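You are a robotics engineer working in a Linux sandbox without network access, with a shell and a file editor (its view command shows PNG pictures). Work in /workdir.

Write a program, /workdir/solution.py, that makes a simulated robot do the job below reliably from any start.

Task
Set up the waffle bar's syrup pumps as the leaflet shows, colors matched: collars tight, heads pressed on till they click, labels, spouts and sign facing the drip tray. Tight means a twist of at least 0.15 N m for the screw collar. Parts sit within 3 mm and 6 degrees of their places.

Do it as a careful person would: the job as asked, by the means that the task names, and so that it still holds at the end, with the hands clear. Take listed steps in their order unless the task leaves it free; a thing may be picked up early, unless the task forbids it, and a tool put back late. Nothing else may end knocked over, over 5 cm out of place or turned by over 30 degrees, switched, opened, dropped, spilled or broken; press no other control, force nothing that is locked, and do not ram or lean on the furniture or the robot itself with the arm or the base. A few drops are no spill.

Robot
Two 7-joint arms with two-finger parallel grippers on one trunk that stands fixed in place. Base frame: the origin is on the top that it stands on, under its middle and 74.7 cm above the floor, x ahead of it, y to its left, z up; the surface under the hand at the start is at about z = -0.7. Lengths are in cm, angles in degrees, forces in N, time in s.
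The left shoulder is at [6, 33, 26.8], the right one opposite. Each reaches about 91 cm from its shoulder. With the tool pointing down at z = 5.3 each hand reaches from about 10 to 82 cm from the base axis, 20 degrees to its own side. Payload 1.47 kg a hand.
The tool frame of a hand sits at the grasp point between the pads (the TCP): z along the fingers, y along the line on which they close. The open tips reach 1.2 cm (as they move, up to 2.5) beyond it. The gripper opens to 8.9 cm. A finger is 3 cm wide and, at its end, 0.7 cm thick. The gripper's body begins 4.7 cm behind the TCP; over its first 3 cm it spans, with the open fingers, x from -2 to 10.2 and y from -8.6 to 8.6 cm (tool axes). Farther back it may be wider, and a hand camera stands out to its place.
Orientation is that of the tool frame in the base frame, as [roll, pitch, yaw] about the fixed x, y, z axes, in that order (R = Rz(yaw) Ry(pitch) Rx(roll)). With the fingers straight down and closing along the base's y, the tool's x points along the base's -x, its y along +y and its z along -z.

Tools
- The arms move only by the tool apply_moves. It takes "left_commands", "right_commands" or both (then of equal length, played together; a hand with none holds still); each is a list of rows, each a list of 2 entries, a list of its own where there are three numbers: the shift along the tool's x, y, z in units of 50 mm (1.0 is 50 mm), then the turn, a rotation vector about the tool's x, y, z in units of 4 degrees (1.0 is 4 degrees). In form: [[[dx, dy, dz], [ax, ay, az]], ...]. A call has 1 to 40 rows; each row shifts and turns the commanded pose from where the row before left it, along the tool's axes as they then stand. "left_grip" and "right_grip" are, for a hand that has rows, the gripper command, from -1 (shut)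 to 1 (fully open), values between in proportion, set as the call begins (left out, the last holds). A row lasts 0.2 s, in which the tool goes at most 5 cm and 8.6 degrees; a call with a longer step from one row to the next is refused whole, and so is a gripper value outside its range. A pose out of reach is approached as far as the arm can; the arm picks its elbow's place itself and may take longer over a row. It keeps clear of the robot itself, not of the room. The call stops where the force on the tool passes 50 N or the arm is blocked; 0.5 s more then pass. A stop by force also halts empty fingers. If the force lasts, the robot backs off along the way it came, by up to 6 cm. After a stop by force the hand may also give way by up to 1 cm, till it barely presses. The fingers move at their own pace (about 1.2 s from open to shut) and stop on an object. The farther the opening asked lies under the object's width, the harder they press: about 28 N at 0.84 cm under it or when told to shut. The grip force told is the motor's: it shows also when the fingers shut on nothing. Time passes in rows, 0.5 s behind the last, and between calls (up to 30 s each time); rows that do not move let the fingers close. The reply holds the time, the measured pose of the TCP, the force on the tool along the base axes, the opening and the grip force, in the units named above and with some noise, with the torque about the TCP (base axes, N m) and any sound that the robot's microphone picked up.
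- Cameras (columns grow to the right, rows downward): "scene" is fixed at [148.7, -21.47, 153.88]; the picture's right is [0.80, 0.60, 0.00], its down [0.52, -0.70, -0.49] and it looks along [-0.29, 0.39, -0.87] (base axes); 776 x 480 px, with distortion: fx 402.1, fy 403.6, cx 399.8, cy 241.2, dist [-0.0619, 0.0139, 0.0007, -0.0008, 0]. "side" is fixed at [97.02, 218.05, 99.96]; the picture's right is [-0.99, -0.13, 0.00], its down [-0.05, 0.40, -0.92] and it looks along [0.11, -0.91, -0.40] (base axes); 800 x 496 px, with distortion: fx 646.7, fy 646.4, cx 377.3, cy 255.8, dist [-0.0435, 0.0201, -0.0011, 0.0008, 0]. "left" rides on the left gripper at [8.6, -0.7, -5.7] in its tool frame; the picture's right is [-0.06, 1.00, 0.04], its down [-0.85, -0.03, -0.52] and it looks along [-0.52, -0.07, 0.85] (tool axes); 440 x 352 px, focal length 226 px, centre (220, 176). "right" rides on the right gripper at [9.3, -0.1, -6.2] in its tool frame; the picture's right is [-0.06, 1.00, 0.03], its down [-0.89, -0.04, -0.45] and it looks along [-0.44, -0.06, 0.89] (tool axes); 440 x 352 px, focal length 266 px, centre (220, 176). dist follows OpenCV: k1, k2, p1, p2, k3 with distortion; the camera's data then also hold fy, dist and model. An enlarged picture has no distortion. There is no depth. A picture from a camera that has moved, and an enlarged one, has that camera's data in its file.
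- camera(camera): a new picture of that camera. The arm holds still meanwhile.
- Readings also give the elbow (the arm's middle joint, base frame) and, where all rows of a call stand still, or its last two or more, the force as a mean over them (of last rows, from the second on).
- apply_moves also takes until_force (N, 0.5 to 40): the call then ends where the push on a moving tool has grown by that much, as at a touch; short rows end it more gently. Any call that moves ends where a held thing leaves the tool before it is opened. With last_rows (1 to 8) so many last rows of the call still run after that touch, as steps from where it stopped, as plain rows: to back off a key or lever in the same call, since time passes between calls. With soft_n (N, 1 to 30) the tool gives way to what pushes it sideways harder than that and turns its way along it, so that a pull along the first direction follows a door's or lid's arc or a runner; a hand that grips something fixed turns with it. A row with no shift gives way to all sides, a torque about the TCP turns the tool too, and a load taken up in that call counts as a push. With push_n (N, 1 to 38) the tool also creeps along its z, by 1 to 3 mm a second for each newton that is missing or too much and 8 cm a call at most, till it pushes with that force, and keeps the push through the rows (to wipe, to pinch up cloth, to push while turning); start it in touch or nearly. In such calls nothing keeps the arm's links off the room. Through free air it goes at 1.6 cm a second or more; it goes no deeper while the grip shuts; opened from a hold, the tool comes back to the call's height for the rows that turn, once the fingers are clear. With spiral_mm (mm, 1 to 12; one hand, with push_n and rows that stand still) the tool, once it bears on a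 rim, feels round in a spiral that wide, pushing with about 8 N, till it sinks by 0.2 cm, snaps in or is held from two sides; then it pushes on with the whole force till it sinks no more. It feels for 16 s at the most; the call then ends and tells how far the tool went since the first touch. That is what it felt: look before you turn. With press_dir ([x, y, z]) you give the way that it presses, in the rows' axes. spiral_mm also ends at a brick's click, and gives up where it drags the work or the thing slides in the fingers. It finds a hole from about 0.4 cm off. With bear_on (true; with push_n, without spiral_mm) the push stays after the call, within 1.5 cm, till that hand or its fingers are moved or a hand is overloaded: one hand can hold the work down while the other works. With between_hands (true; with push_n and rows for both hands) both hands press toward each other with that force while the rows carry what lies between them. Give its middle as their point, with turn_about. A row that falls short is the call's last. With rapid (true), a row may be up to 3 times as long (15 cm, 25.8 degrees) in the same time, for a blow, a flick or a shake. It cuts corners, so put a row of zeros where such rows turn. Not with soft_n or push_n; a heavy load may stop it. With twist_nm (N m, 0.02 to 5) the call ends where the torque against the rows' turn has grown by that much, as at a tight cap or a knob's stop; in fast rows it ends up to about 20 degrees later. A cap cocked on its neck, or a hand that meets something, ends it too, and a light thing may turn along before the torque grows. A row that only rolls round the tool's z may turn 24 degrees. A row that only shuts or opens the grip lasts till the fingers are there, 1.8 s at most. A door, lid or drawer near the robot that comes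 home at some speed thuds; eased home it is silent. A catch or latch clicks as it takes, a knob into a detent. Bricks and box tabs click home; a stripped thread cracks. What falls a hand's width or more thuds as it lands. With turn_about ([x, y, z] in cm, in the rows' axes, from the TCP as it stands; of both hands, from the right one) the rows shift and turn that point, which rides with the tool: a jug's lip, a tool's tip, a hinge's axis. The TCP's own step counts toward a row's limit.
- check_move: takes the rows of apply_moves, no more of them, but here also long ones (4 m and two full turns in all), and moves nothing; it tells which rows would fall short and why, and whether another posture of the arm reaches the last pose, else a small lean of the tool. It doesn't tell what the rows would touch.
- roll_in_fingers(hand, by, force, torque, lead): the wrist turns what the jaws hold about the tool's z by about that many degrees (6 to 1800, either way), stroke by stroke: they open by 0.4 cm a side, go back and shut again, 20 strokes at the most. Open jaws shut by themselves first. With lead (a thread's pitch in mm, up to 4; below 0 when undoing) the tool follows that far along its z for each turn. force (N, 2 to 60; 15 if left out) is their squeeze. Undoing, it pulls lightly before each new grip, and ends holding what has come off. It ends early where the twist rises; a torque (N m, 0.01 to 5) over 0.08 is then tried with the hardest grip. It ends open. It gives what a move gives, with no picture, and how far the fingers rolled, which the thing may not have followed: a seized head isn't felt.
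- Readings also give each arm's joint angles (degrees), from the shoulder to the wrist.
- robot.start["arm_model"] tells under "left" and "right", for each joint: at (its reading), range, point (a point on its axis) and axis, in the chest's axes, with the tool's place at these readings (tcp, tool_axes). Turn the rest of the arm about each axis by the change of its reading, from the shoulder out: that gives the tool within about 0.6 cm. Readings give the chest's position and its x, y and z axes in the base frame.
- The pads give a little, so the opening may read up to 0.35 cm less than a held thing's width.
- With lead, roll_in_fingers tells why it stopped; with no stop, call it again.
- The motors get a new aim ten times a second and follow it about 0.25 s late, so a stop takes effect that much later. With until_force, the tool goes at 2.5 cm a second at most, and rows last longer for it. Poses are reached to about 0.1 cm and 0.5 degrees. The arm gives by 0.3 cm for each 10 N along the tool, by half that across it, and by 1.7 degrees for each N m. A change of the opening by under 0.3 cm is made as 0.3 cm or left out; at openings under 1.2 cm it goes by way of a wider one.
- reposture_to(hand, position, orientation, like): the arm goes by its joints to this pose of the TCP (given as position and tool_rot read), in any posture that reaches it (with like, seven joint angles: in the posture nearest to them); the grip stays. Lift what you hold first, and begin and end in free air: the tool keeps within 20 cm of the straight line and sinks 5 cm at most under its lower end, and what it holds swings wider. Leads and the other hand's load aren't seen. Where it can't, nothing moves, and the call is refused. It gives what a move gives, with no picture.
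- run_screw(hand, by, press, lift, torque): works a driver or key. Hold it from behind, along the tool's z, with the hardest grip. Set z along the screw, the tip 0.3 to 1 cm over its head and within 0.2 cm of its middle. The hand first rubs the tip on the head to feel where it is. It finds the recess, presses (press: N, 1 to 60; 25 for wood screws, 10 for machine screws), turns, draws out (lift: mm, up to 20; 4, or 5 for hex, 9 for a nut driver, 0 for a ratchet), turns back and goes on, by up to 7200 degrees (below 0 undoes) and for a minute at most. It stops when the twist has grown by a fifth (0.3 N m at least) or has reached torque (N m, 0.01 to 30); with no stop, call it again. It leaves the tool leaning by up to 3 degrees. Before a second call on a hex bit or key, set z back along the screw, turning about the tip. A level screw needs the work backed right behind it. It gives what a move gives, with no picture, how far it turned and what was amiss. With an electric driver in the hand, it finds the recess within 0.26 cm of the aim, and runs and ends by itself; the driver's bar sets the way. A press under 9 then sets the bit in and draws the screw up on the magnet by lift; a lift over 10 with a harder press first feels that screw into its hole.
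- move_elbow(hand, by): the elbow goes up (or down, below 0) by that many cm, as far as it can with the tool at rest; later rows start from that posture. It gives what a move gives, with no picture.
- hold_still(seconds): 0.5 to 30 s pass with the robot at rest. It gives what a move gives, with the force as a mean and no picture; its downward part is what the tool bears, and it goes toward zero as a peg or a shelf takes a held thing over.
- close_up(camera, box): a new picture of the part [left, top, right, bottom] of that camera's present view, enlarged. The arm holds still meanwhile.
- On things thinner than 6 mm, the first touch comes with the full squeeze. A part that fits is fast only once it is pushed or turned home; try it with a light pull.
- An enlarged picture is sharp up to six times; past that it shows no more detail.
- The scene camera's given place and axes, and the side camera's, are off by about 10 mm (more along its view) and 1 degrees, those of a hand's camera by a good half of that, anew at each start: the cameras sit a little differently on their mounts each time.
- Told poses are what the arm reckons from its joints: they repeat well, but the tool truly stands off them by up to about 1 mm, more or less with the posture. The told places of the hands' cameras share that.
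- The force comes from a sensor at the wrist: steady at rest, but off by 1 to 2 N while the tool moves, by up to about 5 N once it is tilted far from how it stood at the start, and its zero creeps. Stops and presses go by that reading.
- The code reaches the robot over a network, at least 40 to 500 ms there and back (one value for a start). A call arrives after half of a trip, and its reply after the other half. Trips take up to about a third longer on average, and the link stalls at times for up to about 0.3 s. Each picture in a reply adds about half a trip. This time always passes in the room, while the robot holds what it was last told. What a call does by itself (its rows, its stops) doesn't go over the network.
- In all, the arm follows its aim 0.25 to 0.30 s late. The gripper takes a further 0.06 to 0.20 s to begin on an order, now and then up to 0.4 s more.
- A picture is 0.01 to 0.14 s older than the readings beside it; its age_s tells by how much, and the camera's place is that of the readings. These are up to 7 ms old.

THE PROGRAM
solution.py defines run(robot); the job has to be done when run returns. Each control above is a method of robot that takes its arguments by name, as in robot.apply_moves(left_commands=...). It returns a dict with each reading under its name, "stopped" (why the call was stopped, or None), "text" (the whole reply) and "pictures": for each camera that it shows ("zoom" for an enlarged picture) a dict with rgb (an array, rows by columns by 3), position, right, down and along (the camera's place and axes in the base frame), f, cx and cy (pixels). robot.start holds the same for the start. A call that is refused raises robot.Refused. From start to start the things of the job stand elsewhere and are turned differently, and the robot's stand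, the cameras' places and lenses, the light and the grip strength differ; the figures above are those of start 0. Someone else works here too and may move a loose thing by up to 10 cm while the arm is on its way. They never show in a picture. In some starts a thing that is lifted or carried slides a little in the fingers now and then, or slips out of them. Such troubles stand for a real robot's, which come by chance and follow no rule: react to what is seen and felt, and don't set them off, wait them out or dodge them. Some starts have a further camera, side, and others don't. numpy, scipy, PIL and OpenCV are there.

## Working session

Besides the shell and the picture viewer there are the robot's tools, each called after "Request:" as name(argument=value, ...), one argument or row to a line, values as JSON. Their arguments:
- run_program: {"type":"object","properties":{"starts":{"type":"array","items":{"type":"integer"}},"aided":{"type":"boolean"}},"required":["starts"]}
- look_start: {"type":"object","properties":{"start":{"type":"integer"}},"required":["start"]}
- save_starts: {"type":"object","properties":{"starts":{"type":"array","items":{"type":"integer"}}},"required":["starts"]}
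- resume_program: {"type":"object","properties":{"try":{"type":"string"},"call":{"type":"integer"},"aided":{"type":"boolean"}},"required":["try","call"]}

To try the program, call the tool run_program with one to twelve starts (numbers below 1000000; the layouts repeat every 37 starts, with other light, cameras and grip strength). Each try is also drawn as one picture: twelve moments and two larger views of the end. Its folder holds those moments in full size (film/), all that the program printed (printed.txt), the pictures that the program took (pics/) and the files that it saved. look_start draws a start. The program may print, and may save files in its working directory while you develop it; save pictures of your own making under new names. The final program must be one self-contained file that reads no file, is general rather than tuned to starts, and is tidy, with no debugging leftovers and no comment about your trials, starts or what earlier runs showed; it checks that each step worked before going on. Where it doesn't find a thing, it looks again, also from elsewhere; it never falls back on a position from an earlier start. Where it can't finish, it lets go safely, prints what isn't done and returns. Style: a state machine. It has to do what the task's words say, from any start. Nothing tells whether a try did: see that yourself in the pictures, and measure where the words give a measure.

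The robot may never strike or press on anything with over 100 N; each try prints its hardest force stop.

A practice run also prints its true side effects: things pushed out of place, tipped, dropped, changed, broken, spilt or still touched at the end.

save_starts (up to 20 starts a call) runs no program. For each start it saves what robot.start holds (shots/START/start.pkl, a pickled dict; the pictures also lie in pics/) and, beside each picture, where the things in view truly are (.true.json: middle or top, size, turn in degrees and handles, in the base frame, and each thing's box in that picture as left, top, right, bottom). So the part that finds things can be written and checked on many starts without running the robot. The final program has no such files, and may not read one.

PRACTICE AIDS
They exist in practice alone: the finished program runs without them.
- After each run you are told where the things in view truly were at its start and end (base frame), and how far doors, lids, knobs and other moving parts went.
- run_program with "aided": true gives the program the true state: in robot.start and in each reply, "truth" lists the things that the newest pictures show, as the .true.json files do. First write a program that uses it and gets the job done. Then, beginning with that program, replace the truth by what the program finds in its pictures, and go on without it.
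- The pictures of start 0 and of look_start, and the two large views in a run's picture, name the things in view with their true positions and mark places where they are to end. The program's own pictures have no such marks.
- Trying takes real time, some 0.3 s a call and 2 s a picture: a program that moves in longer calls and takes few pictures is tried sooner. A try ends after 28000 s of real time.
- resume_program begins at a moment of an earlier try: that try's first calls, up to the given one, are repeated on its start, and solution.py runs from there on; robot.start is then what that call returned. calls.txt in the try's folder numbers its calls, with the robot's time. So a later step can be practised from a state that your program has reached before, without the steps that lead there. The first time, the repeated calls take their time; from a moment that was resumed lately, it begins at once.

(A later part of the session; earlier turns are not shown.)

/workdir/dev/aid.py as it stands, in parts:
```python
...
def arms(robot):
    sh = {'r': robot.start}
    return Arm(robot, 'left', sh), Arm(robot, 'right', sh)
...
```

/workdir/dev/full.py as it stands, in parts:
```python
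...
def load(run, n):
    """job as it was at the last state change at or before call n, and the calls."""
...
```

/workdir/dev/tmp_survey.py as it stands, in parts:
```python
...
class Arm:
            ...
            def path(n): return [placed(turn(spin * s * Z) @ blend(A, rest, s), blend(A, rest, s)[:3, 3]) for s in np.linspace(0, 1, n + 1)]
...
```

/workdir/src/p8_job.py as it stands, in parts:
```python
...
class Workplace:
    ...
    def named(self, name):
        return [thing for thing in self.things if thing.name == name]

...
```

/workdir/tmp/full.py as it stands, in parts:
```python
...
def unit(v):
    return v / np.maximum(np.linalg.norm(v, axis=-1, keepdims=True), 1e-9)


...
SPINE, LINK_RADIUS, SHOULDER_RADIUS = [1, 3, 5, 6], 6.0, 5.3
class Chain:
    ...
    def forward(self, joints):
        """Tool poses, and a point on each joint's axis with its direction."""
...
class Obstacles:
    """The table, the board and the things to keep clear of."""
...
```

```bash
cd /workdir && cat dev/t_route.py dev/t_lean.py dev/full.py dev/tr.sh; grep -l leant runs/033_*/trace.txt; for r in 438 440 442; do echo == $r; grep -n "leant" runs/033_start$r/trace.txt | cut -c1-420; done
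```

```text
"""python -m dev.t_route RUN n: why pick has no route"""
from dev.full import *
run,n=sys.argv[1],int(sys.argv[2])
job,calls,st=load(run,n)
print(st['name'],st['n'])
if st['name']=='plan':
    job.use=lambda arm: setattr(job,'arm',arm); job.plan()
arm,part,grasp=job.arm,job.place.part,job.grasp
print('part',pv(part.pose),'aside',job.aside)
hover = grasp.pose @ shift(z=min(carry(inverse(grasp.pose), part.shape.corners)[:, 2].min(), 0) - 4)
goal=part.pose@hover; ob=job.obstacles()
for nm,pose in (('aim',arm.aim),('goal',goal)):
    print(nm,pv(pose))
    ends=[shift(z=max(CRUISE - arm.height(ob, pose), 0) + rise) @ pose for rise in RISES]
    j,r,*_=arm.chain.solve(ends)
    for e,jj,rr in zip(ends,j,r): print('  ',e[2,3].round(1),jj.round(),rr,round(arm.room(ob,e),1))
    if nm=='aim': j0=j[0]
print(arm.reading('joint angles'))
poses, points, _ = arm.chain.forward(np.linspace(j0, j[0], 12))
print(np.round([arm.height(ob,p) for p in poses],1), np.round([arm.room(ob,p) for p in poses],1), ob.link_room(points[:,SPINE]).round(1))
"""python -m dev.t_lean RUN n: distances of upper-arm features to the leaflet along a swing"""
from dev.full import *
run,n=sys.argv[1],int(sys.argv[2])
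job,calls,st=load(run,n); side=calls[n][2].get('hand','left'); arm=job.arms[side=='left']
L=job.named('leaflet'); print(st['name'],'shy',arm.chain.shy,'leaflet',L and pv(L[0].pose))
for k in sorted(calls):
    r=calls[k][3]
    if isinstance(r,dict):
        for t in r.get('truth') or []:
            if 'leaflet' in t['name'] and t['centre']!=globals().get('prev'): prev=t['centre']; print('  truth',k,t['centre'],t['yaw'],t['tilt'])
for k in range(n-2,n+1): print(k,calls[k][1],calls[k][3][side+'_joint angles'],calls[k][3][side+'_position'],np.round(calls[k][2].get('like',0)))
a,b=(np.array(calls[k][3][side+'_joint angles']) for k in (n-1,n))
J=np.linspace(a,b,7); T,P,A=arm.chain.forward(J)
if L:
    tree=cKDTree(carry(L[0].pose,L[0].shape.skin)); print('top corners',carry(L[0].pose,box((-21,21),[5.8],[26.5])).round(1))
    bul=P[:,1]-7*arm.outward*A[:,1]+4*unit(P[:,2]-P[:,1]); hous=P[:,1]-8.5*arm.outward*A[:,1]
    print('bulge',tree.query(bul)[0].round(1),'housing',tree.query(hous)[0].round(1),'room',job.obstacles(arms=False).link_room(P[:,SPINE]).round(1))
"""src + dev wrapper, importable offline."""
import glob, sys
sys.path.insert(0,'/workdir')
_src = '\n'.join(open(f).read() for f in sorted(glob.glob('/workdir/src/p*.py'))) + '\nRESUME=None\n' + open('/workdir/dev/wrap.py').read()
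open('/workdir/tmp/full.py','w').write(_src)
exec(compile(_src, '/workdir/tmp/full.py', 'exec'))
Dev.out = None; _log = log
def log(*a):
    if Dev.out: _log(*a)
from dev.mont import montage
def draw(view, things, others=(), scale=2, colour=(0,255,0)):
    im = cv2.resize(view.rgb, None, fx=scale, fy=scale, interpolation=cv2.INTER_CUBIC)
    for t in things:
        w = view.outline(t.shape, t.pose, [o for o in others if o is not t])
        for p in view.project(carry(t.pose, t.shape.points[w]))[0] * scale - 0.5:
            cv2.circle(im, tuple((p * 16).astype(int)), 12, colour, -1, cv2.LINE_AA, 4)
    return im
def load(run, n):
    """job as it was at the last state change at or before call n, and the calls."""
    folder = '/workdir/runs/' + run
    calls = {c[0]: c for c in records(folder + '/calls.pkl')}
    st = [s for s in records(folder + '/states.pkl') if s['n'] <= n][-1]
    readings = {}
    for k in sorted(calls):
        if k <= st['n'] and isinstance(calls[k][3], dict): readings.update(calls[k][3])
    job, st = restore(folder, n, None, readings)
    return job, calls, st
def pics(job, calls, a, b):
    return [view_of(calls[k], job.arms[calls[k][2]['camera'] == 'left']) for k in sorted(calls) if a <= k <= b and calls[k][1] == 'close_up']
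#!/bin/bash
# tr.sh RUN a b [width] [all]: trace lines of calls a..b
awk -v a=$2 -v b=$3 '$1>=a && $1<=b' /workdir/runs/$1/trace.txt | ( [ -n "$5" ] && grep -v "\.pic" || grep -v "^ *[0-9]* *\.\(pic\|[lr]\)" ) | sed -E "s/\{'until_force': ([0-9]+)\}/u\1/; s/\{'push_n.*0\]\}/SPIRAL/; s/'stopped': //; s/  +/ /g; s/ pump's//; s/\[ /[/g" | cut -c1-${4:-170}
runs/033_start438/trace.txt
runs/033_start440/trace.txt
runs/033_start442/trace.txt
== 438
1617: 940    !r repos 0  [66.99, 9.82, 25.34] [1.0, -80.0, -90.9] F [-0.7, 0.4, -0.3] w 5.6 {'the right upper arm leant on something, up to 7 N': ''}
1618: 941    !r apply 9 {'until_force': 10} [66.98, 9.8, 21.34] [2.0, -80.1, -91.9] F [-0.8, 0.7, -0.2] w 5.6 {'the right upper arm leant on something, up to 34 N': '', 'hardest press of base, trunk or arm so far': '34 N'}
1619: 942    !r apply 40 {'until_force': 4} [66.98, 9.9, 18.44] [4.0, -80.1, -93.8] F [-0.5, 0.6, -0.6] w 5.6 {'stopped': 'the arm was blocked (upper arm on something outside)', 'the right upper arm leant on something, up to 68 N': '', 'hardest press of base, trunk or arm so far': '68 N'}
1620: 943    !r apply 1 {'right_grip': 0.53} [67.06, 9.87, 18.76] [6.9, -80.0, -96.7] F [-0.7, 0.4, 0.1] w 6.78 {'the right upper arm leant on something, up to 64 N': '', 'heard': 'thud', 'hardest press of base, trunk or arm so far': '68 N'}
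1621: 944    !r apply 6  [66.89, 8.23, 18.56] [6.5, -80.0, -96.2] F [-0.3, 0.6, 0.2] w 6.78 {'stopped': 'the arm was blocked (upper arm on something outside)', 'the right upper arm leant on something, up to 64 N': '', 'heard': 'thud, thud', 'hardest press of base, trunk or arm so far': '68 N'}
1624: 945    !r apply 1  [66.88, 8.26, 19.92] [6.1, -80.1, -95.9] F [-0.6, 0.3, 0.0] w 6.78 {'the right upper arm leant on something, up to 56 N': '', 'hardest press of base, trunk or arm so far': '68 N'}
1625: 946    !r repos 0  [35.97, -57.96, 29.99] [179.9, -0.2, 90.1] F [-0.2, 0.1, -0.2] w 6.78 {'the right upper arm leant on something, up to 41 N': '', 'hardest press of base, trunk or arm so far': '68 N'}
== 440
1265: 781    !r apply 16 {'until_force': 10} [59.72, -35.78, 5.51] [179.8, -45.0, 128.4] F [-0.2, 0.0, -0.7] w 7.8 {'the right upper arm leant on something, up to 14 N': ''}
1270: 783    !r apply 1 {'right_grip': 0.75} [59.7, -35.74, 5.49] [179.9, -45.0, 128.3] F [-0.3, 0.2, -0.7] w 7.8 {'the right upper arm leant on something, up to 12 N': ''}
1271: 784    !r apply 1  [59.7, -35.74, 5.5] [179.9, -45.0, 128.3] F [-0.1, 0.0, -0.7] w 7.8 {'the right upper arm leant on something, up to 11 N': ''}
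1272: 785    !r apply 14 {'until_force': 5} [57.93, -33.52, 2.65] [179.9, -44.9, 128.3] F [-0.4, 0.1, -0.6] w 7.8 {'the right upper arm leant on something, up to 14 N': ''}
== 442
334: 198    !r apply 24 {'until_force': 10} [42.6, -26.21, 7.39] [140.7, -52.7, 7.8] F [0.0, -0.1, -0.4] w 6.08 {'the right wrist leant on something, up to 8 N': ''}
339: 200    !r apply 1 {'right_grip': 0.37} [42.59, -26.21, 7.39] [140.7, -52.7, 7.8] F [0.1, 0.0, -0.1] w 6.08 {'the right wrist leant on something, up to 6 N': ''}
345: 204    !r apply 6  [40.24, -24.42, 9.05] [140.8, -52.2, 8.4] F [0.1, -0.1, 0.2] w 6.69 {'the right wrist leant on something, up to 5 N': ''}
380: 223    !r apply 4  [40.43, -24.78, 15.33] [140.3, -52.6, 8.8] F [-0.3, -0.7, 0.5] w 8.19 {'the right wrist leant on something, up to 4 N': ''}
```

```bash
cd /workdir && dev/tr.sh 033_start438 895 947 200 all; python - <<'E'
from dev.full import *
job,calls,st=load('033_start438',940)
for k in range(932,947):
    c=calls[k]
    if isinstance(c[3],dict) and 'right_joint angles' in c[3]: print(k,c[1],c[3]['right_joint angles'],c[3]['right_elbow'],np.round(c[2].get('like',0)))
    else: print(k,c[1],str(c[3])[:200] if not isinstance(c[3],dict) else '', np.round(c[2].get('like',0)))
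print(job.arms[0].chain.limits)
E
```

```text
 895 fit __init__ 1 share 0.48 [-0.01 -0.01 -0.11] 1.0
 896 .r apply 8 u20 [32.75, -42.58, 6.79] [178.2, 38.9, 93.6] F [-0.4, -0.3, -0.7] w 5.6 
 896 == carry_over [sign] right 3178s
 897 .r apply 7 [32.78, -42.52, 19.57] [178.2, 38.9, 93.6] F [-0.4, -0.2, -0.8] w 5.6 
 898 .r repos 0 [42.29, 9.04, 30.81] [-180.0, -45.1, -5.4] F [-0.4, 0.0, -0.3] w 5.6 
 899 .r apply 31 u10 [42.35, 9.03, 15.42] [179.9, -45.1, -5.3] F [-0.4, 0.0, -0.3] w 5.6 
 900 caddy 1 share 0.69 [-0.06 0.04] 0.1 stray 0.10 ERR[-0.09 0.03 0.03] tilt 0.0/0 yaw 84.0
 901 hold 0.66 0.68 vs grasp [-0.1 0. -0.02] [0. 0. 0.] ERR[0.11 -0.18 0.02] tilt 0.1/175 yaw -96.0
 902 .r apply 3 u5 [42.35, 9.05, 14.67] [-180.0, -45.1, -5.4] F [-0.3, 0.2, -0.5] w 5.6 
 902 == insert [sign] right 3201s
 903 !r apply 27 u4 [42.37, 9.08, 14.23] [179.9, -45.1, -5.4] F [-0.2, -0.2, 0.5] w 5.6 {'TOUCH'}
 903 above 2.1
 904 !r apply 4 {'push_n': 10, 'spiral_mm': 4, 'press_dir': [-0.71, -0.0, 0.71]} [42.74, 9.31, 14.01] [-179.9, -45.2, -8.0] F [-1.5, -2.6, 8.4] w 5.6 {'the right tool went since the first touch': [0.3
 904 above 1.88
 904 TROUBLE the part does not go in
 904 == recover [sign] right 3269s
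 904 == put_down [sign] right 3269s
 905 .r apply 9 [42.7, 9.28, 30.35] [-180.0, -44.9, -7.7] F [-0.7, 0.0, -0.6] w 5.6 
 906 .r repos 0 [55.28, -36.76, 15.65] [178.7, 38.7, 93.5] F [-0.6, 0.0, -0.4] w 5.6 
 907 .r apply 40 u4 [55.37, -36.78, 7.96] [178.4, 39.0, 93.8] F [-0.3, 0.0, -0.4] w 5.6 
 908 .r apply 21 u4 [55.42, -36.76, 3.92] [178.4, 39.0, 93.8] F [-0.3, 0.0, -0.6] w 5.6 
 909 .r apply 1 {'right_grip': 0.53} [55.45, -36.74, 3.94] [178.4, 39.0, 93.7] F [-0.4, 0.0, -0.1] w 6.78 
 910 .r apply 5 [55.13, -33.56, 7.84] [178.3, 39.0, 93.8] F [-0.4, -0.3, -0.6] w 6.78 
 910 == choose [sign] right 3305s
 910 == locate [sign] right 3305s
 911 .r apply 4 [55.15, -33.59, 14.94] [178.3, 39.0, 93.8] F [-0.3, -0.2, -0.3] w 6.78 
 912 .r apply 1 {'right_grip': 1.0} [55.15, -33.58, 14.91] [178.3, 39.0, 93.7] F [-0.5, 0.0, -0.6] w 8.9 
 913 .r repos 0 [55.46, -35.22, 14.01] [175.4, 19.9, 99.9] F [-0.2, -0.2, 0.0] w 8.9 
 915 .r repos 0 [50.0, -42.8, 14.01] [175.4, 20.2, -160.2] F [-0.3, 0.0, -0.1] w 8.9 
 917 .r repos 0 [55.74, -41.98, 15.35] [175.3, -3.7, -40.2] F [-0.1, 0.1, -0.1] w 8.9 
 918 search sign [0.96, 0.93, 0.53, 0.47] [55.4 -36.23 0.92] z[0.09 -1. 0. ] yaw5.2 ERR[-0.05 -0.01 0.03] tilt 89.9/90 yaw 5.0 2.2s
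 918 refine sign [55.4 -36.23 0.92] z[0.09 -1. 0. ] yaw5.2 ERR[-0.05 -0.01 0.03] tilt 89.9/90 yaw 5.0
 918 marked [55.4 -36.23 0.92] z[0.09 -1. 0. ] yaw5.2 False
 919 .r repos 0 [60.51, -34.33, 15.67] [175.3, 20.0, 59.8] F [-0.1, 0.3, -0.2] w 8.9 
 920 marked [55.4 -36.23 0.92] z[0.09 -1. 0. ] yaw5.2 False
 921 .r repos 0 [51.09, -48.12, 15.65] [175.3, 20.1, -120.4] F [-0.4, 0.2, 0.2] w 8.9 
 922 marked [55.4 -36.23 0.92] z[0.09 -1. 0. ] yaw5.2 False
 923 .r repos 0 [49.84, -35.43, 15.66] [175.5, 19.9, 139.8] F [-0.4, -0.1, 0.2] w 8.9 
 924 marked [55.4 -36.23 0.92] z[0.09 -1. 0. ] yaw5.2 False
 924 misfit [51.29 11.8 89.92 61.43]
 924 == plan [sign] right 3336s
 924 plan_pick right inf None None 0.1s
 924 plan_pick left inf None None 0.0s
 924 plan_pick right 4.6 [66.43 8.89 9.56] z[0.34 -0. -0.94] yaw-0.0 3.0 0.2s
 924 plan_pick right 4.0 [66.48 8.76 9.56] z[0.24 0.24 -0.94] yaw45.0 3.0 0.1s
 924 plan_pick right 8.2 [64.94 8.89 9.71] z[0.71 -0. -0.71] yaw-0.0 7.8 0.3s
 924 plan_pick right inf None None 0.0s
 924 plan_pick right 6.5 [66.43 8.89 9.56] z[0.34 -0. -0.94] yaw-180.0 3.0 0.2s
 924 plan_pick right 6.5 [66.48 8.76 9.56] z[0.24 0.24 -0.94] yaw45.0 3.0 0.1s
 924 plan_pick right 15.2 [66.62 8.36 10.5 ] z[0. 0.34 -0.94] yaw-90.0 3.0 0.3s
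 924 plan_pick right inf None None 0.0s
 924 plan_pick right inf None None 0.0s
 924 plan_pick right inf None None 0.0s
 924 plan_pick right inf None None 0.0s
 924 plan_pick right inf None None 0.0s
 924 plan_pick right inf None None 0.0s
 924 plan_pick right inf None None 0.0s
 924 plan_pick right inf None None 0.1s
 924 plan_pick right inf None None 0.0s
 924 plan_pick right 68.8 [56.23 -45.31 3.08] z[0.01 -0.17 -0.98] yaw-84.8 7.8 0.6s
 924 == pick [sign] right 3339s
 925 .r apply 1 {'right_grip': 0.75} [49.86, -35.46, 15.69] [175.4, 19.9, 139.7] F [-0.2, -0.2, 0.1] w 7.81 
 926 .r repos 0 [56.21, -44.6, 13.79] [179.9, -9.8, -84.8] F [-0.3, 0.2, -0.1] w 7.81 
 927 .r apply 14 u10 [56.16, -44.68, 6.99] [179.9, -9.8, -84.7] F [-0.3, 0.1, 0.0] w 7.81 
 928 fit pick 1 share 0.46 [0.01 0.07 -0. ] 0.3
 928 fit pick 6 share 0.53 [0.03 -0. -0.01] 0.1
 928 refine sign [55.42 -36.23 0.91] z[0.09 -1. 0. ] yaw5.2 ERR[-0.03 -0.01 0.02] tilt 89.9/90 yaw 5.0
 929 .r apply 1 {'right_grip': 0.75} [56.16, -44.68, 6.99] [179.9, -9.8, -84.7] F [-0.4, 0.2, 0.0] w 7.81 
 930 .r apply 1 [56.16, -44.68, 6.99] [179.9, -9.8, -84.7] F [-0.2, 0.1, 0.1] w 7.81 
 931 .r apply 14 u5 [56.23, -45.39, 2.91] [179.5, -10.1, -84.7] F [-0.3, 0.0, -0.2] w 7.81 
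 932 .r apply 1 {'right_grip': -1.0} [56.24, -45.41, 3.0] [179.6, -10.1, -84.7] F [-0.4, 0.2, 0.2] w 5.6 
 933 fit __init__ 1 share 0.52 [-0.01 0.02 0. ] 0.1
 934 .r apply 8 u20 [56.24, -45.39, 6.41] [179.6, -10.1, -84.7] F [-0.3, 0.1, -0.4] w 5.6 
 934 == put_down [sign] right 3363s
 935 .r apply 6 [56.25, -45.41, 18.39] [179.6, -10.1, -84.6] F [-0.4, 0.3, -0.4] w 5.6 
 936 REFUSED reposture_to {} [66.9 9.8 30.3] [5. 48. 21. 77. 97. 72. -129.] it found no way there; nothing moved
 937 .r apply 3 [56.26, -45.45, 22.43] [179.6, -10.1, -84.6] F [-0.4, -0.2, -0.3] w 5.6 
 938 .r repos 0 [61.26, -23.29, 16.7] [-159.6, 10.8, -16.6] F [-0.5, 0.0, -0.4] w 5.6 
 939 .r repos 0 [63.2, -2.37, 18.03] [-124.0, -28.8, 27.0] F [-0.5, 0.4, 0.0] w 5.6 
 940 !r repos 0 [66.99, 9.82, 25.34] [1.0, -80.0, -90.9] F [-0.7, 0.4, -0.3] w 5.6 {'the right upper arm leant on something, up to 7 N': ''}
 941 !r apply 9 u10 [66.98, 9.8, 21.34] [2.0, -80.1, -91.9] F [-0.8, 0.7, -0.2] w 5.6 {'the right upper arm leant on something, up to 34 N': '', 'hardest press of base, trunk or arm so far': '34 N'}
 942 !r apply 40 u4 [66.98, 9.9, 18.44] [4.0, -80.1, -93.8] F [-0.5, 0.6, -0.6] w 5.6 {'the arm was blocked (upper arm on something outside)', 'the right upper arm leant on something, up to 68 N': '',
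 943 !r apply 1 {'right_grip': 0.53} [67.06, 9.87, 18.76] [6.9, -80.0, -96.7] F [-0.7, 0.4, 0.1] w 6.78 {'the right upper arm leant on something, up to 64 N': '', 'heard': 'thud', 'hardest press of ba
 944 !r apply 6 [66.89, 8.23, 18.56] [6.5, -80.0, -96.2] F [-0.3, 0.6, 0.2] w 6.78 {'the arm was blocked (upper arm on something outside)', 'the right upper arm leant on something, up to 64 N': '', 'h
 944 == choose [sign] right 3395s
 944 == locate [sign] right 3395s
 945 !r apply 1 [66.88, 8.26, 19.92] [6.1, -80.1, -95.9] F [-0.6, 0.3, 0.0] w 6.78 {'the right upper arm leant on something, up to 56 N': '', 'hardest press of base, trunk or arm so far': '68 N'}
 946 !r repos 0 [35.97, -57.96, 29.99] [179.9, -0.2, 90.1] F [-0.2, 0.1, -0.2] w 6.78 {'the right upper arm leant on something, up to 41 N': '', 'hardest press of base, trunk or arm so far': '68 N'}
 947 !l repos 0 [64.92, 5.61, 25.41] [179.7, 12.6, -123.7] F [-0.6, -0.8, 0.5] w 8.9 {'hardest press of base, trunk or arm so far': '68 N'}
932 apply_moves [-1.2, 25.8, -10.3, 120.0, -10.0, 32.5, 82.6] [23.41, -34.32, 50.9] 0
933 close_up [-1.2, 25.8, -10.3, 120.0, -10.0, 32.5, 82.6] [23.41, -34.32, 50.9] 0
934 apply_moves [-0.8, 21.5, -10.6, 119.7, -9.9, 37.2, 81.9] [21.52, -34.21, 52.18] 0
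935 apply_moves [0.1, 10.1, -10.9, 113.3, -9.7, 54.8, 79.6] [16.21, -34.01, 54.78] 0
936 reposture_to it found no way there; nothing moved [   5.   48.   21.   77.   97.   72. -129.]
937 apply_moves [0.3, 7.6, -10.9, 109.5, -9.6, 60.9, 78.7] [15.01, -33.9, 55.2] 0
938 reposture_to [1.0, 23.0, 0.8, 98.4, 25.0, 64.4, 8.2] [22.3, -32.6, 51.7] [ 1. 23.  0. 98. 25. 65.  8.]
939 reposture_to [1.6, 38.5, 12.7, 87.3, 59.4, 67.7, -62.0] [28.2, -31.19, 46.51] [  3.  38.  11.  87.  60.  68. -62.]
940 reposture_to [2.7, 54.4, 24.2, 75.6, 93.5, 71.1, -132.7] [32.49, -29.61, 39.99] [   4.   54.   22.   76.   95.   72. -133.]
941 apply_moves [3.0, 58.8, 23.8, 74.2, 93.0, 71.9, -135.7] [33.41, -29.4, 37.92] 0
942 apply_moves [3.5, 62.6, 23.5, 72.1, 92.3, 72.4, -137.6] [34.1, -29.21, 36.0] 0
943 apply_moves [3.5, 62.4, 23.5, 72.0, 92.3, 72.5, -137.8] [34.01, -29.2, 36.1] 0
944 apply_moves [1.7, 61.3, 23.3, 74.3, 91.7, 73.8, -138.3] [33.91, -30.11, 36.6] 0
945 apply_moves [1.4, 59.6, 23.6, 75.2, 91.9, 73.4, -137.5] [33.6, -30.21, 37.48] 0
946 reposture_to [-0.1, -21.3, -33.7, 122.4, -11.8, 75.9, -119.2] [-0.6, -35.9, 55.71] [   0.  -21.  -34.  122.  -12.   76. -119.]
[[-175.  175.]
 [-116.  118.]
 [-175.  175.]
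 [  -3.  181.]
 [-175.  175.]
 [ -95.  178.]
 [-175.  175.]]
```

```bash
cd /workdir && sed -i "s/side=calls\[n\]\[2\].get('hand','left')/side=calls[n][2].get('hand','left' if 'left_commands' in calls[n][2] else 'right')/" dev/t_lean.py && python -m dev.t_lean 033_start438 940; python -m dev.t_lean 033_start440 781; python -m dev.t_lean 033_start442 198; ls runs/033_start438 runs/033_start438/film; cat dev/v.py
```

```text
put_down shy -3.0 leaflet [22.31 -5.35  0.09] z[-0.  0.  1.] yaw80.4
  truth 42 [22.5, -5.3, 13.0] 80.0 0
  truth 1045 [22.6, -5.5, 13.0] 80.0 0
938 reposture_to [1.0, 23.0, 0.8, 98.4, 25.0, 64.4, 8.2] [61.26, -23.29, 16.7] [ 1. 23.  0. 98. 25. 65.  8.]
939 reposture_to [1.6, 38.5, 12.7, 87.3, 59.4, 67.7, -62.0] [63.2, -2.37, 18.03] [  3.  38.  11.  87.  60.  68. -62.]
940 reposture_to [2.7, 54.4, 24.2, 75.6, 93.5, 71.1, -132.7] [66.99, 9.82, 25.34] [   4.   54.   22.   76.   95.   72. -133.]
top corners [[ 13.1 -25.1  26.6]
 [ 20.1  16.3  26.6]]
bulge [5.5 5.4 5.2 5.  4.9 4.7 4.5] housing [6.9 6.9 6.9 6.9 7.  7.  7. ] room [3.6 3.5 3.4 3.2 3.1 3.  2.8]
plan shy -3.0 leaflet [18.21 -4.97 -0.61] z[-0. -0.  1.] yaw92.1
  truth 1 [18.3, -4.9, 12.5] 92.0 0
779 apply_moves [9.6, -10.6, 0.9, 148.5, -13.5, 29.9, -136.1] [46.81, -26.85, 13.93] 0
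780 reposture_to [-3.0, 52.5, -22.2, 61.3, 39.4, 109.5, -152.2] [59.74, -35.82, 13.4] [  -1.   53.  -26.   61.   42.  111. -153.]
781 apply_moves [-3.3, 58.2, -20.1, 64.0, 39.2, 101.7, -155.5] [59.72, -35.78, 5.51] 0
top corners [[ 13.2 -26.2  25.9]
 [ 11.7  15.8  25.9]]
bulge [4.6 4.5 4.5 4.4 4.3 4.2 4.2] housing [6.3 6.3 6.3 6.2 6.2 6.2 6.2] room [3.1 3.  3.  3.  2.9 2.9 2.9]
plan shy -24.0 leaflet [22.34 -3.71 -0.24] z[-0. -0.  1.] yaw88.2
  truth 120 [22.5, -3.7, 12.7] 88.0 0
  truth 401 [21.0, -3.4, 12.7] 86.0 0
196 apply_moves [-11.2, 16.7, 1.3, 105.1, 13.0, 76.4, 47.6] [52.66, -36.11, 16.64] 0
197 reposture_to [36.8, -20.8, 1.7, 159.7, -79.7, 60.2, 107.0] [42.61, -26.26, 19.22] [ 39. -21.  -0. 160. -80.  61. 107.]
198 apply_moves [35.4, 5.5, 2.8, 156.5, -93.8, 59.5, 133.8] [42.6, -26.21, 7.39] 0
top corners [[ 15.9 -24.5  26.3]
 [ 17.2  17.5  26.3]]
bulge [15.8 15.5 15.3 15.  14.7 14.4 14.1] housing [14.6 14.5 14.5 14.5 14.4 14.4 14.4] room [5.6 5.  4.4 3.9 3.4 2.7 1.6]
runs/033_start438:
calls.pkl
calls.txt
film
film.png
pics
printed.txt
solution.py
states.pkl
trace.txt

runs/033_start438/film:
00_0s.png
01_48s.png
02_172s.png
03_277s.png
04_436s.png
05_679s.png
06_1064s.png
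07_1321s.png
08_1652s.png
09_2034s.png
10_2778s.png
11_3233s.png
"""python -m dev.v RUN a b [n] [scale] [raw]: pictures of calls a..b with the things as known at call n (default b)."""
from dev.full import *
run, a, b = sys.argv[1], int(sys.argv[2]), int(sys.argv[3])
n = int(sys.argv[4]) if len(sys.argv) > 4 else b
sc = float(sys.argv[5]) if len(sys.argv) > 5 else 1
job, calls, st = load(run, n); V = pics(job, calls, a, b)
T = [] if len(sys.argv) > 6 else job.things
montage([draw(v, T, T) for v in V], min(len(V), int(4 / sc)), 'tmp/m.png', [v.n for v in V], sc / 2)
```

```bash
cd /workdir
cat > dev/t_brush.py <<'E'
"""bulge distance / link room against reported leans"""
from dev.full import *
import os
rows=[]
for folder in sorted(glob.glob('/workdir/runs/'+sys.argv[1])):
    run=os.path.basename(folder)
    try: job,calls,st=load(run,120)
    except Exception as e: print(run,e); continue
    L=job.named('leaflet')
    if not L: continue
    ob=Obstacles(job.board,L)
    for arm in job.arms:
        ks=[k for k in sorted(calls) if isinstance(calls[k][3],dict) and calls[k][1]!='close_up' and (calls[k][2].get('hand')==arm.side or arm.side+'_commands' in calls[k][2])]
        J=np.array([calls[k][3][arm.side+'_joint angles'] for k in ks])
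        T,P,A=arm.chain.forward(J)
        h=P[:,1]-6.8*arm.outward*A[:,1]
        b=ob.tree.query(np.array([h+a*unit(P[:,2]-P[:,1]) for a in (4,6,8)]))[0].min(0)
        sp=P[:,SPINE]
        beads=np.stack([sp[:,k]*(1-s)+sp[:,k+1]*s for k in (1,2) for s in np.linspace(.16,1,7)])
        w=ob.tree.query(beads)[0].min(0)
        for i,k in enumerate(ks):
            lean=[key for key in calls[k][3] if 'leant' in key]
            rows.append((run,arm.side,k,b[i],w[i],lean,J[i]))
print('leans')
for r in rows:
    if r[5]: print(r[0],r[1],r[2],round(r[3],1),round(r[4],1),r[5][0][9:],r[6].round())
for col,nm,th in ((3,'bulge',5.8),(4,'wrist',9.5)):
    print(nm)
    best={}
    for r in rows:
        if not r[5] and r[col]<th and r[col]<best.get((r[0],r[1]),(0,0,0,99,99))[col]: best[r[0],r[1]]=r
    for r in sorted(best.values(),key=lambda r:r[col])[:25]: print(' ',r[0],r[1],r[2],round(r[3],1),round(r[4],1),r[6].round())
E
OMP_NUM_THREADS=1 python -m dev.t_brush '0[23]*'
```

```text
020_start0 [Errno 2] No such file or directory: '/workdir/runs/020_start0/calls.pkl'
021_start0 [Errno 2] No such file or directory: '/workdir/runs/021_start0/calls.pkl'
leans
029_start262 left 622 5.2 30.5 upper arm leant on something, up to 14 N [ 10.  54. -13.  51.  21.  86.  37.]
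029_start262 left 624 5.1 30.5 upper arm leant on something, up to 8 N [ 10.  54. -13.  51.  21.  86.  37.]
029_start262 left 625 5.1 30.5 upper arm leant on something, up to 9 N [ 10.  54. -13.  50.  21.  87.  37.]
029_start262 left 626 7.4 28.4 upper arm leant on something, up to 9 N [14. 27. -0. 95.  0. 58. 13.]
031_start330 left 37 11.5 33.7 upper arm leant on something, up to 10 N [ -36.  -17.   -3.  123.   -1.   74. -129.]
031_start335 left 509 8.7 26.9 upper arm leant on something, up to 10 N [ 18.  28.  -1.  89. -13.  70. -78.]
032_start390 left 270 4.4 28.1 upper arm leant on something, up to 14 N [ 16.  56.   4.  67.  41. 119.  38.]
032_start390 left 271 4.9 28.9 upper arm leant on something, up to 15 N [ 15.  50.   5.  66.  43. 123.  43.]
033_start438 right 940 4.3 26.0  upper arm leant on something, up to 7 N [   3.   54.   24.   76.   94.   71. -133.]
033_start438 right 941 3.9 25.5  upper arm leant on something, up to 34 N [   3.   59.   24.   74.   93.   72. -136.]
033_start438 right 942 3.5 24.9  upper arm leant on something, up to 68 N [   4.   63.   24.   72.   92.   72. -138.]
033_start438 right 943 3.5 25.0  upper arm leant on something, up to 64 N [   4.   62.   24.   72.   92.   72. -138.]
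033_start438 right 944 3.6 25.3  upper arm leant on something, up to 64 N [   2.   61.   23.   74.   92.   74. -138.]
033_start438 right 945 3.8 25.5  upper arm leant on something, up to 56 N [   1.   60.   24.   75.   92.   73. -138.]
033_start438 right 946 9.0 33.2  upper arm leant on something, up to 41 N [  -0.  -21.  -34.  122.  -12.   76. -119.]
033_start440 right 781 4.2 29.3  upper arm leant on something, up to 14 N [  -3.   58.  -20.   64.   39.  102. -156.]
033_start440 right 783 4.2 29.3  upper arm leant on something, up to 12 N [  -3.   58.  -20.   64.   39.  102. -156.]
033_start440 right 784 4.2 29.3  upper arm leant on something, up to 11 N [  -3.   58.  -20.   64.   39.  102. -156.]
033_start440 right 785 4.7 28.3  upper arm leant on something, up to 14 N [   1.   56.  -22.   74.   41.   96. -158.]
033_start442 right 198 14.1 7.6  wrist leant on something, up to 8 N [ 35.   6.   3. 156. -94.  60. 134.]
033_start442 right 200 14.1 7.6  wrist leant on something, up to 6 N [ 35.   6.   3. 156. -94.  60. 134.]
033_start442 right 204 14.7 6.3  wrist leant on something, up to 5 N [ 38.   0.   6. 159. -86.  61. 130.]
033_start442 right 223 15.5 8.2  wrist leant on something, up to 4 N [ 38. -15.   6. 161. -80.  61. 116.]
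bulge
  033_start440 right 780 4.6 30.0 [  -3.   52.  -22.   61.   39.  110. -152.]
  032_start390 left 272 4.9 28.8 [ 15.  50.   5.  66.  43. 123.  43.]
  032_start394 left 293 5.0 29.8 [ 16.  49. -37.  86.  37.  72.  13.]
  028_start239 right 42 5.0 31.9 [  9.  53. -39.  58.  40.  92.  30.]
  028_start246 left 225 5.1 29.7 [ 16.  48. -37.  87.  36.  72.  13.]
  031_start343 left 672 5.1 28.6 [ 16.  49.  -6.  78.   5.  53. -66.]
  029_start269 left 590 5.2 28.4 [ 17.  50.  -7.  77.   6.  54. -66.]
  029_start261 left 465 5.2 29.4 [-1. 52. -9. 54.  3. 76. 15.]
  030_start321 left 288 5.3 27.7 [ -1.  40. -30. 100.  49.  62.  45.]
  033_start432 left 434 5.4 27.7 [  0.  41. -31. 100.  49.  62.  45.]
  033_start438 right 939 5.6 27.1 [  2.  38.  13.  87.  59.  68. -62.]
  028_start253 right 56 5.7 27.0 [ -1.  33.   1. 104.  -1.  42. -84.]
  028_start255 right 42 5.8 29.3 [-0. 38. -7. 76. 17. 77. 27.]
  031_start335 left 506 5.8 27.9 [ 11.  54.  -2.  41. -12. 105. -82.]
wrist
  033_start438 right 324 12.5 5.8 [ 68.  42.  -2.  92. -48. 106. 145.]
  032_start388 right 270 15.2 6.2 [ 81.  43.  -7.  94. -27.  32.  77.]
  033_start442 right 222 14.6 6.2 [ 38.   1.   6. 159. -88.  61. 131.]
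  031_start335 left 299 12.2 7.0 [61. 43. 12. 95. 36. 30. 92.]
  031_start340 right 336 14.8 7.1 [ 50.  -6.   8. 151. -80.  37. 128.]
  033_start436 left 412 20.0 7.2 [  68.  -40.  -86.  171.   50.   -8. -171.]
  028_start251 left 316 19.9 7.2 [  67.  -39.  -85.  171.   48.   -7. -170.]
  031_start324 right 232 14.7 7.3 [ 29. -13.  14. 159. -94.  28. 130.]
  029_start259 left 238 14.1 7.6 [  41.  -10.    2.  166.  -66.   50. -133.]
  031_start333 left 337 13.9 7.6 [  39.  -10.    4.  166.  -66.   50. -133.]
  030_start323 left 236 12.9 8.4 [  24.  -26.  -15.  176.   32.   15. -114.]
  032_start376 left 301 16.2 8.8 [  5.  -4.   3. 162. -16.  22.  98.]
  029_start265 left 353 15.9 8.9 [  5.  -4.   4. 162. -16.  23.  98.]
  030_start307 left 270 16.5 9.0 [ 74.  17.   1. 118. -64.  67. -50.]
  031_start352 left 283 14.0 9.1 [ 70.  12.   3. 124. -53.  78. -42.]
  028_start241 left 354 13.9 9.2 [ 70.  12.   3. 124. -53.  77. -42.]
  033_start419 left 283 14.7 9.5 [ 37.  11.   8. 142. -30.  50. 118.]
  031_start345 left 264 15.6 9.5 [ 46.  11.  -1. 142. -28.  49. 116.]
```

```bash
cd /workdir && cat dev/t_replan.py; for f in runs/03[23]_*/trace.txt; do grep -B12 "== pick" $f | awk -v f=$f '/plan_pick/{l=$0} /== pick/{print f, $4,$5,$6, l}' ; done | sed 's#runs/##; s#/trace.txt##' | awk '{for(i=1;i<=NF;i++) if($i=="plan_pick"){c=$(i+2)}; print c, $0}' | sort -rn | head -24 | cut -c1-150
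```

```text
"""python -m dev.t_replan 'glob': redo every recorded plan state; show those that are dear or not a direct setting"""
from dev.full import *
import dev.full as F
for f in sorted(glob.glob('runs/'+sys.argv[1])):
    r=f.split('/')[1]; C=records(f+'/calls.pkl'); S=records(f+'/states.pkl'); rec=F.records; out=[]
    for s in S:
        if s['name']!='plan': continue
        F.records=lambda p: C if 'calls' in p else [s]
        job,calls,st=load(r,s['n']); F.records=rec
        job.use=lambda arm: setattr(job,'arm',arm); was=job.arm.side; costs=[]; pp=F.plan_pick
        def spy_(*a): x=pp(*a); costs.append((x[0],a[-1].__name__)); return x
        F.plan_pick=spy_; t=time.process_time(); nxt=job.plan(); F.plan_pick=pp; t=time.process_time()-t
        if len(costs)>1 or costs[-1][0]>11: out.append(f"   {s['n']} {job.place.title} {was}->{job.arm.side} {costs[-1][1]} cost {costs[-1][0]:.1f} plans {len(costs)} {t:.0f}s")
    print(r,*out,sep='\n',flush=True)
68.8 033_start438 [sign] right 3339s  924  plan_pick right 68.8 [ 56.23 -45.31   3.08] z[ 0.01 -0.17 -0.98] yaw-84.8 7.8 0.6s
49.7 033_start440 [sign] right 2600s  778  plan_pick right 49.7 [ 57.98 -33.58   2.64] z[-0.44  0.56 -0.71] yaw128.1 7.8 0.1s
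33.3 033_start426 [blue pump's crock]  203  plan_pick right 33.3 [ 55.99 -26.84   3.89] z[ 0.02 -0.24 -0.97] yaw94.5 7.6000000000000005 1.1s
27.2 033_start432 [blue pump's barrel]  427  plan_pick left 27.2 [58.44 50.27  2.79] z[ 0.07 -0.39 -0.92] yaw101.9 3.6 0.9s
24.8 033_start432 [sign] left 3857s 1094  plan_pick left 24.8 [ 45.56 -20.09   3.23] z[ 0.05 -0.16 -0.99] yaw-73.2 7.8 0.7s
23.0 032_start404 [blue pump's barrel]  254  plan_pick left 23.0 [44.52 28.35  4.08] z[-0.7   0.11 -0.71] yaw78.1 1.43 6.1s
18.3 033_start432 [red pump's barrel]  490  plan_pick left 18.3 [32.92 22.28  2.64] z[-0.    0.02 -1.  ] yaw73.2 3.0 1.7s
17.8 033_start442 [blue pump's crock]  263  plan_pick right 17.8 [ 47.24 -29.9    4.31] z[ 0.7  -0.54 -0.47] yaw8.1 6.1000000000000005 0.3s
17.5 033_start440 [sign] right 2526s  748  plan_pick right 17.5 [ 33.74 -40.54   2.35] z[-0.06  0.02 -1.  ] yaw-7.3 7.8 0.3s
16.6 033_start443 [blue pump's barrel]  250  plan_pick left 16.6 [34.13 15.61  2.51] z[ 0.03  0.03 -1.  ] yaw40.7 2.8000000000000003 7.6s
15.6 033_start440 [sign] right 2483s  725  plan_pick right 15.6 [ 35.41 -40.76   2.74] z[-0.62  0.09 -0.78] yaw-6.8 7.8 0.1s
15.6 033_start426 [sign] right 2765s  750  plan_pick right 15.6 [ 40.12 -18.47   3.42] z[-0.1   0.7  -0.71] yaw97.4 3.0 0.1s
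15.3 033_start410 [sign] right 3569s  903  plan_pick right 15.3 [ 35.66 -43.91   3.9 ] z[ 0.18 -0.61 -0.77] yaw103.1 3.0 0.1s
15.2 033_start438 [blue pump's barrel]  304  plan_pick right 15.2 [67.74 -6.17  3.83] z[ 0.08 -0.26 -0.96] yaw39.3 3.6 0.2s
15.2 032_start394 [orange pump's barrel]  286  plan_pick left 15.2 [61.49 41.23  3.87] z[-0.2  -0.19 -0.96] yaw45.7 2.8 5.5s
15.1 033_start432 [red pump's head] 1004  plan_pick left 15.1 [63.77 43.1   4.41] z[ 0.34 -0.02 -0.94] yaw176.3 4.98 0.2s
14.9 033_start432 [orange pump's crock]  335  plan_pick right 14.9 [ 64.83 -40.98   3.7 ] z[-0.25  0.04 -0.97] yaw-11.7 7.6000000000000005 0.6s
14.6 032_start390 [blue pump's barrel]  250  plan_pick left 14.6 [27.57 32.57  3.66] z[ 0.01  0.5  -0.87] yaw5.8 2.8 1.6s
14.5 033_start442 [blue pump's crock]  212  plan_pick right 14.5 [ 46.78 -29.53   4.58] z[ 0.7  -0.54 -0.47] yaw8.4 7.6000000000000005 0.4s
14.1 033_start432 [sign] left 3907s 1119  plan_pick left 14.1 [52.78 26.03  3.57] z[ 0.24  0.44 -0.86] yaw61.7 7.8 0.6s
14.1 032_start394 [red pump's barrel]  354  plan_pick left 14.1 [48.5  47.52  2.74] z[-0.14 -0.36 -0.92] yaw70.6 3.6 1.0s
13.8 033_start437 [red pump's barrel]  383  plan_pick left 13.8 [27.21 24.23  2.9 ] z[-0.15 -0.02 -0.99] yaw9.6 3.8000000000000003 0.5s
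13.6 033_start436 [red pump's crock]  265  plan_pick left 13.6 [ 25.69 -25.28   2.42] z[ 0.81 -0.31 -0.5 ] yaw-21.3 7.6000000000000005 0.1s
13.6 033_start432 [blue pump's collar]  816  plan_pick left 13.6 [30.   33.49  2.56] z[ 0.  0. -1.] yaw-15.0 5.93 0.6s
```

```bash
cd /workdir && dev/tr.sh 033_start436 680 700 170 all | head -70; python -m dev.t_lean 033_start436 698
```

```text
 680 .l repos 0 [69.46, 27.61, 13.69] [-176.5, 7.3, 0.6] F [0.4, 0.3, -0.1] w 8.87 
 681 search head blue [1.05] [66.86 25.57 -0.18] z[0.01 -0.02 1. ] yaw-164.5 ERR[-0.07 -0.02 -0.09] tilt 1.1/0 yaw -164.0 0.9s
 681 refine head [66.87 25.56 -0.16] z[0. -0. 1.] yaw-164.5 ERR[-0.06 -0.01 -0.11] tilt 0.0/0 yaw -164.0
 681 misfit [37.39 12.35 0. 105.33]
 681 == plan [blue head] left 2311s
 681 plan_pick left 0.2 [66.87 25.56 3.18] z[-0. 0. -1.] yaw-74.5 4.98 0.1s
 681 == pick [blue head] left 2311s
 682 .l apply 1 {'left_grip': 0.12} [69.44, 27.61, 13.7] [-176.5, 7.6, 0.5] F [0.3, 0.2, -0.1] w 4.96 
 683 .l repos 0 [66.84, 25.57, 13.52] [179.9, 0.2, -74.6] F [0.3, 0.1, -0.4] w 4.96 
 684 .l apply 13 u10 [66.92, 25.56, 7.1] [179.8, 0.2, -74.5] F [0.1, 0.1, -0.1] w 4.96 
 685 fit pick 1 share 0.64 [0.01 -0.06 0. ] 0.2
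 685 fit pick 3 share 0.49 [-0. -0.01 0.01] 1.1
 685 refine head [66.87 25.55 -0.16] z[0. -0. 1.] yaw-164.4 ERR[-0.06 -0.03 -0.11] tilt 0.0/0 yaw -164.0
 686 .l apply 1 {'left_grip': 0.12} [66.92, 25.56, 7.14] [179.9, 0.2, -74.5] F [0.0, 0.1, -0.1] w 4.96 
 687 .l apply 1 [66.92, 25.56, 7.13] [179.9, 0.2, -74.5] F [0.1, 0.0, 0.0] w 4.96 
 688 .l apply 14 u5 [66.84, 25.58, 3.05] [179.8, 0.2, -74.5] F [0.2, 0.1, 0.0] w 4.96 
 689 .l apply 1 {'left_grip': -1.0} [66.83, 25.49, 3.08] [179.8, 0.2, -74.5] F [0.2, 0.1, 0.0] w 2.75 
 690 fit __init__ 1 share 0.47 [0.03 -0.01 -0.02] 0.4
 691 .l apply 8 u20 [66.9, 25.56, 6.62] [179.8, 0.2, -74.5] F [0.5, -0.1, -0.3] w 2.75 
 692 .l apply 2 [66.82, 25.54, 10.57] [179.8, 0.2, -74.5] F [0.3, 0.0, -0.4] w 2.75 
 693 .l apply 5 [65.1, 23.55, 12.06] [168.1, 26.0, -77.0] F [0.7, -0.4, 0.1] w 2.75 
 694 .l apply 1 {'left_grip': -0.04} [65.11, 23.51, 12.08] [168.1, 25.9, -77.1] F [1.0, -0.2, 0.2] w 4.23 
 694 == recover [blue head] left 2333s
 695 .l apply 1 {'left_grip': 0.12} [65.1, 23.51, 12.08] [168.1, 25.9, -77.1] F [0.8, -0.2, 0.1] w 5.05 
 696 !l apply 5 [66.18, 22.09, 15.54] [168.2, 25.9, -77.0] F [0.6, -0.4, 0.5] w 5.05 {'left hand out of reach, approached as far as the arm can': 'row 5 (row 5: the arm i
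 696 == choose [blue head] left 2335s
 696 == locate [blue head] left 2335s
 696 == trace [blue head] left 2335s
 697 .l apply 1 [66.18, 22.09, 15.53] [168.1, 25.9, -77.1] F [0.6, -0.5, 0.4] w 5.05 
 698 .l apply 1 {'left_grip': 1.0} [66.18, 22.09, 15.52] [168.1, 25.9, -77.1] F [0.5, -0.5, 0.4] w 8.87 
 698 TROUBLE the left arm has no free way
 698 == recover [blue head] left 2337s
 698 == choose [blue head] left 2337s
 698 == seek [blue head] left 2337s
 698 TROUBLE the left arm has no free way
 698 == recover [blue head] left 2338s
 698 == choose [blue head] left 2338s
 698 == locate [red head] left 2338s
 698 TROUBLE the left arm has no free way
 698 == recover [red head] left 2338s
 698 == choose [red head] left 2338s
 698 == locate [red head] left 2338s
 698 TROUBLE the left arm has no free way
 698 == recover [red head] left 2338s
 698 == choose [red head] left 2338s
 698 == locate [red head] left 2338s
 698 TROUBLE the left arm has no free way
 698 == recover [red head] left 2339s
 698 == choose [red head] left 2339s
 698 == seek [blue head] left 2339s
 698 TROUBLE the left arm has no free way
 698 == recover [blue head] left 2339s
 698 == choose [blue head] left 2339s
 698 == locate [red head] left 2339s
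 698 TROUBLE the left arm has no free way
 698 == recover [red head] left 2339s
 698 == choose [red head] left 2339s
 698 == locate [red head] left 2339s
 698 TROUBLE the left arm has no free way
 698 == recover [red head] left 2340s
 698 == choose [red head] left 2340s
 698 == locate [red head] left 2340s
 698 TROUBLE the left arm has no free way
 698 == recover [red head] left 2340s
 698 == choose [red head] left 2340s
 698 == seek [blue head] left 2340s
 698 TROUBLE the left arm has no free way
 698 == recover [blue head] left 2340s
 698 == choose [blue head] left 2340s
 698 == seek [blue head] left 2340s
recover shy -45.0 leaflet [24.38  9.95 -0.65] z[ 0. -0.  1.] yaw90.3
  truth 0 [24.5, 10.0, 12.4] 90.0 0
696 apply_moves [18.5, 64.9, -5.1, 28.7, -12.3, 109.4, -60.7] [66.18, 22.09, 15.54] 0
697 apply_moves [18.5, 65.1, -5.2, 28.4, -12.3, 109.6, -60.7] [66.18, 22.09, 15.53] 0
698 apply_moves [18.5, 65.1, -5.2, 28.4, -12.3, 109.6, -60.7] [66.18, 22.09, 15.52] 0
top corners [[ 18.7 -11.1  25.8]
 [ 18.5  30.9  25.8]]
bulge [11.2 11.2 11.2 11.2 11.2 11.2 11.2] housing [14.7 14.7 14.7 14.7 14.7 14.7 14.7] room [-0.9 -0.9 -0.9 -0.9 -0.9 -0.9 -0.9]
```

```bash
cd /workdir && grep -l "blocked" runs/0[23]*/trace.txt; grep -h "blocked" runs/0[23]*/trace.txt | cut -c1-220 | head; grep -n "TROUBLE\|thud\|DROP" runs/033_start427/trace.txt | cut -c1-200 | head -20; cat dev/x_drop.py
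```

```text
runs/033_start438/trace.txt
 942    !r apply 40 {'until_force': 4} [66.98, 9.9, 18.44] [4.0, -80.1, -93.8] F [-0.5, 0.6, -0.6] w 5.6 {'stopped': 'the arm was blocked (upper arm on something outside)', 'the right upper arm leant on something, up to 
 944    !r apply 6  [66.89, 8.23, 18.56] [6.5, -80.0, -96.2] F [-0.3, 0.6, 0.2] w 6.78 {'stopped': 'the arm was blocked (upper arm on something outside)', 'the right upper arm leant on something, up to 64 N': '', 'heard'
578: 344    !l apply 1 {'left_grip': 0.16} [30.81, 26.05, 14.7] [175.1, 26.8, -1.3] F [0.4, -0.6, -0.6] w 5.11 {'heard': 'thud'}
629: 377 TROUBLE the part is not where it was
1010: 608    !l apply 1 {'left_grip': 0.12} [35.36, 45.41, 16.36] [-166.5, -6.5, 59.4] F [0.0, -0.3, -0.3] w 5.04 {'heard': 'thud'}

# dev stress test: opens the fingers on the way now and then
_carry = Job.carry_over
def _dropping(self):
    arm, place = self.arm, self.place
    if not hasattr(Dev, 'rng'): Dev.rng = np.random.default_rng(int(abs(self.board[0, 3]) * 1e4)); Dev.dropped = set()
    first = place.title not in Dev.dropped; Dev.dropped.add(place.title)
    if first and Dev.rng.uniform() < dict(tray=.15, grate=.15, sign=.5, barrel=.12).get(place.name, .25):
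        part = arm.held; rng = Dev.rng
        top = shift(z=max(rng.uniform(7, 11.5) - arm.height(self.obstacles(), arm.aim), 0)) @ arm.aim
        arm.line(top)
        way = unit((place.seat - part.pose)[:3, 3] * (1, 1, 0))
        goal = shift(*way * rng.uniform(0, 3) + 1.5 * Z) @ top @ turn(unit(rng.normal(size=3) * (1, 1, 0)) * rng.uniform(5, 30 if part.shape.radius < 8 else 10))
        if arm.room(self.obstacles(), goal) > 1.2: arm.line(goal)
        arm.held, part.gone = None, True
        arm.grip(min(arm.width + 1.5, OPEN))
        raise Trouble('the part slipped (DEV)')
    return _carry(self)
Job.carry_over = _dropping
```

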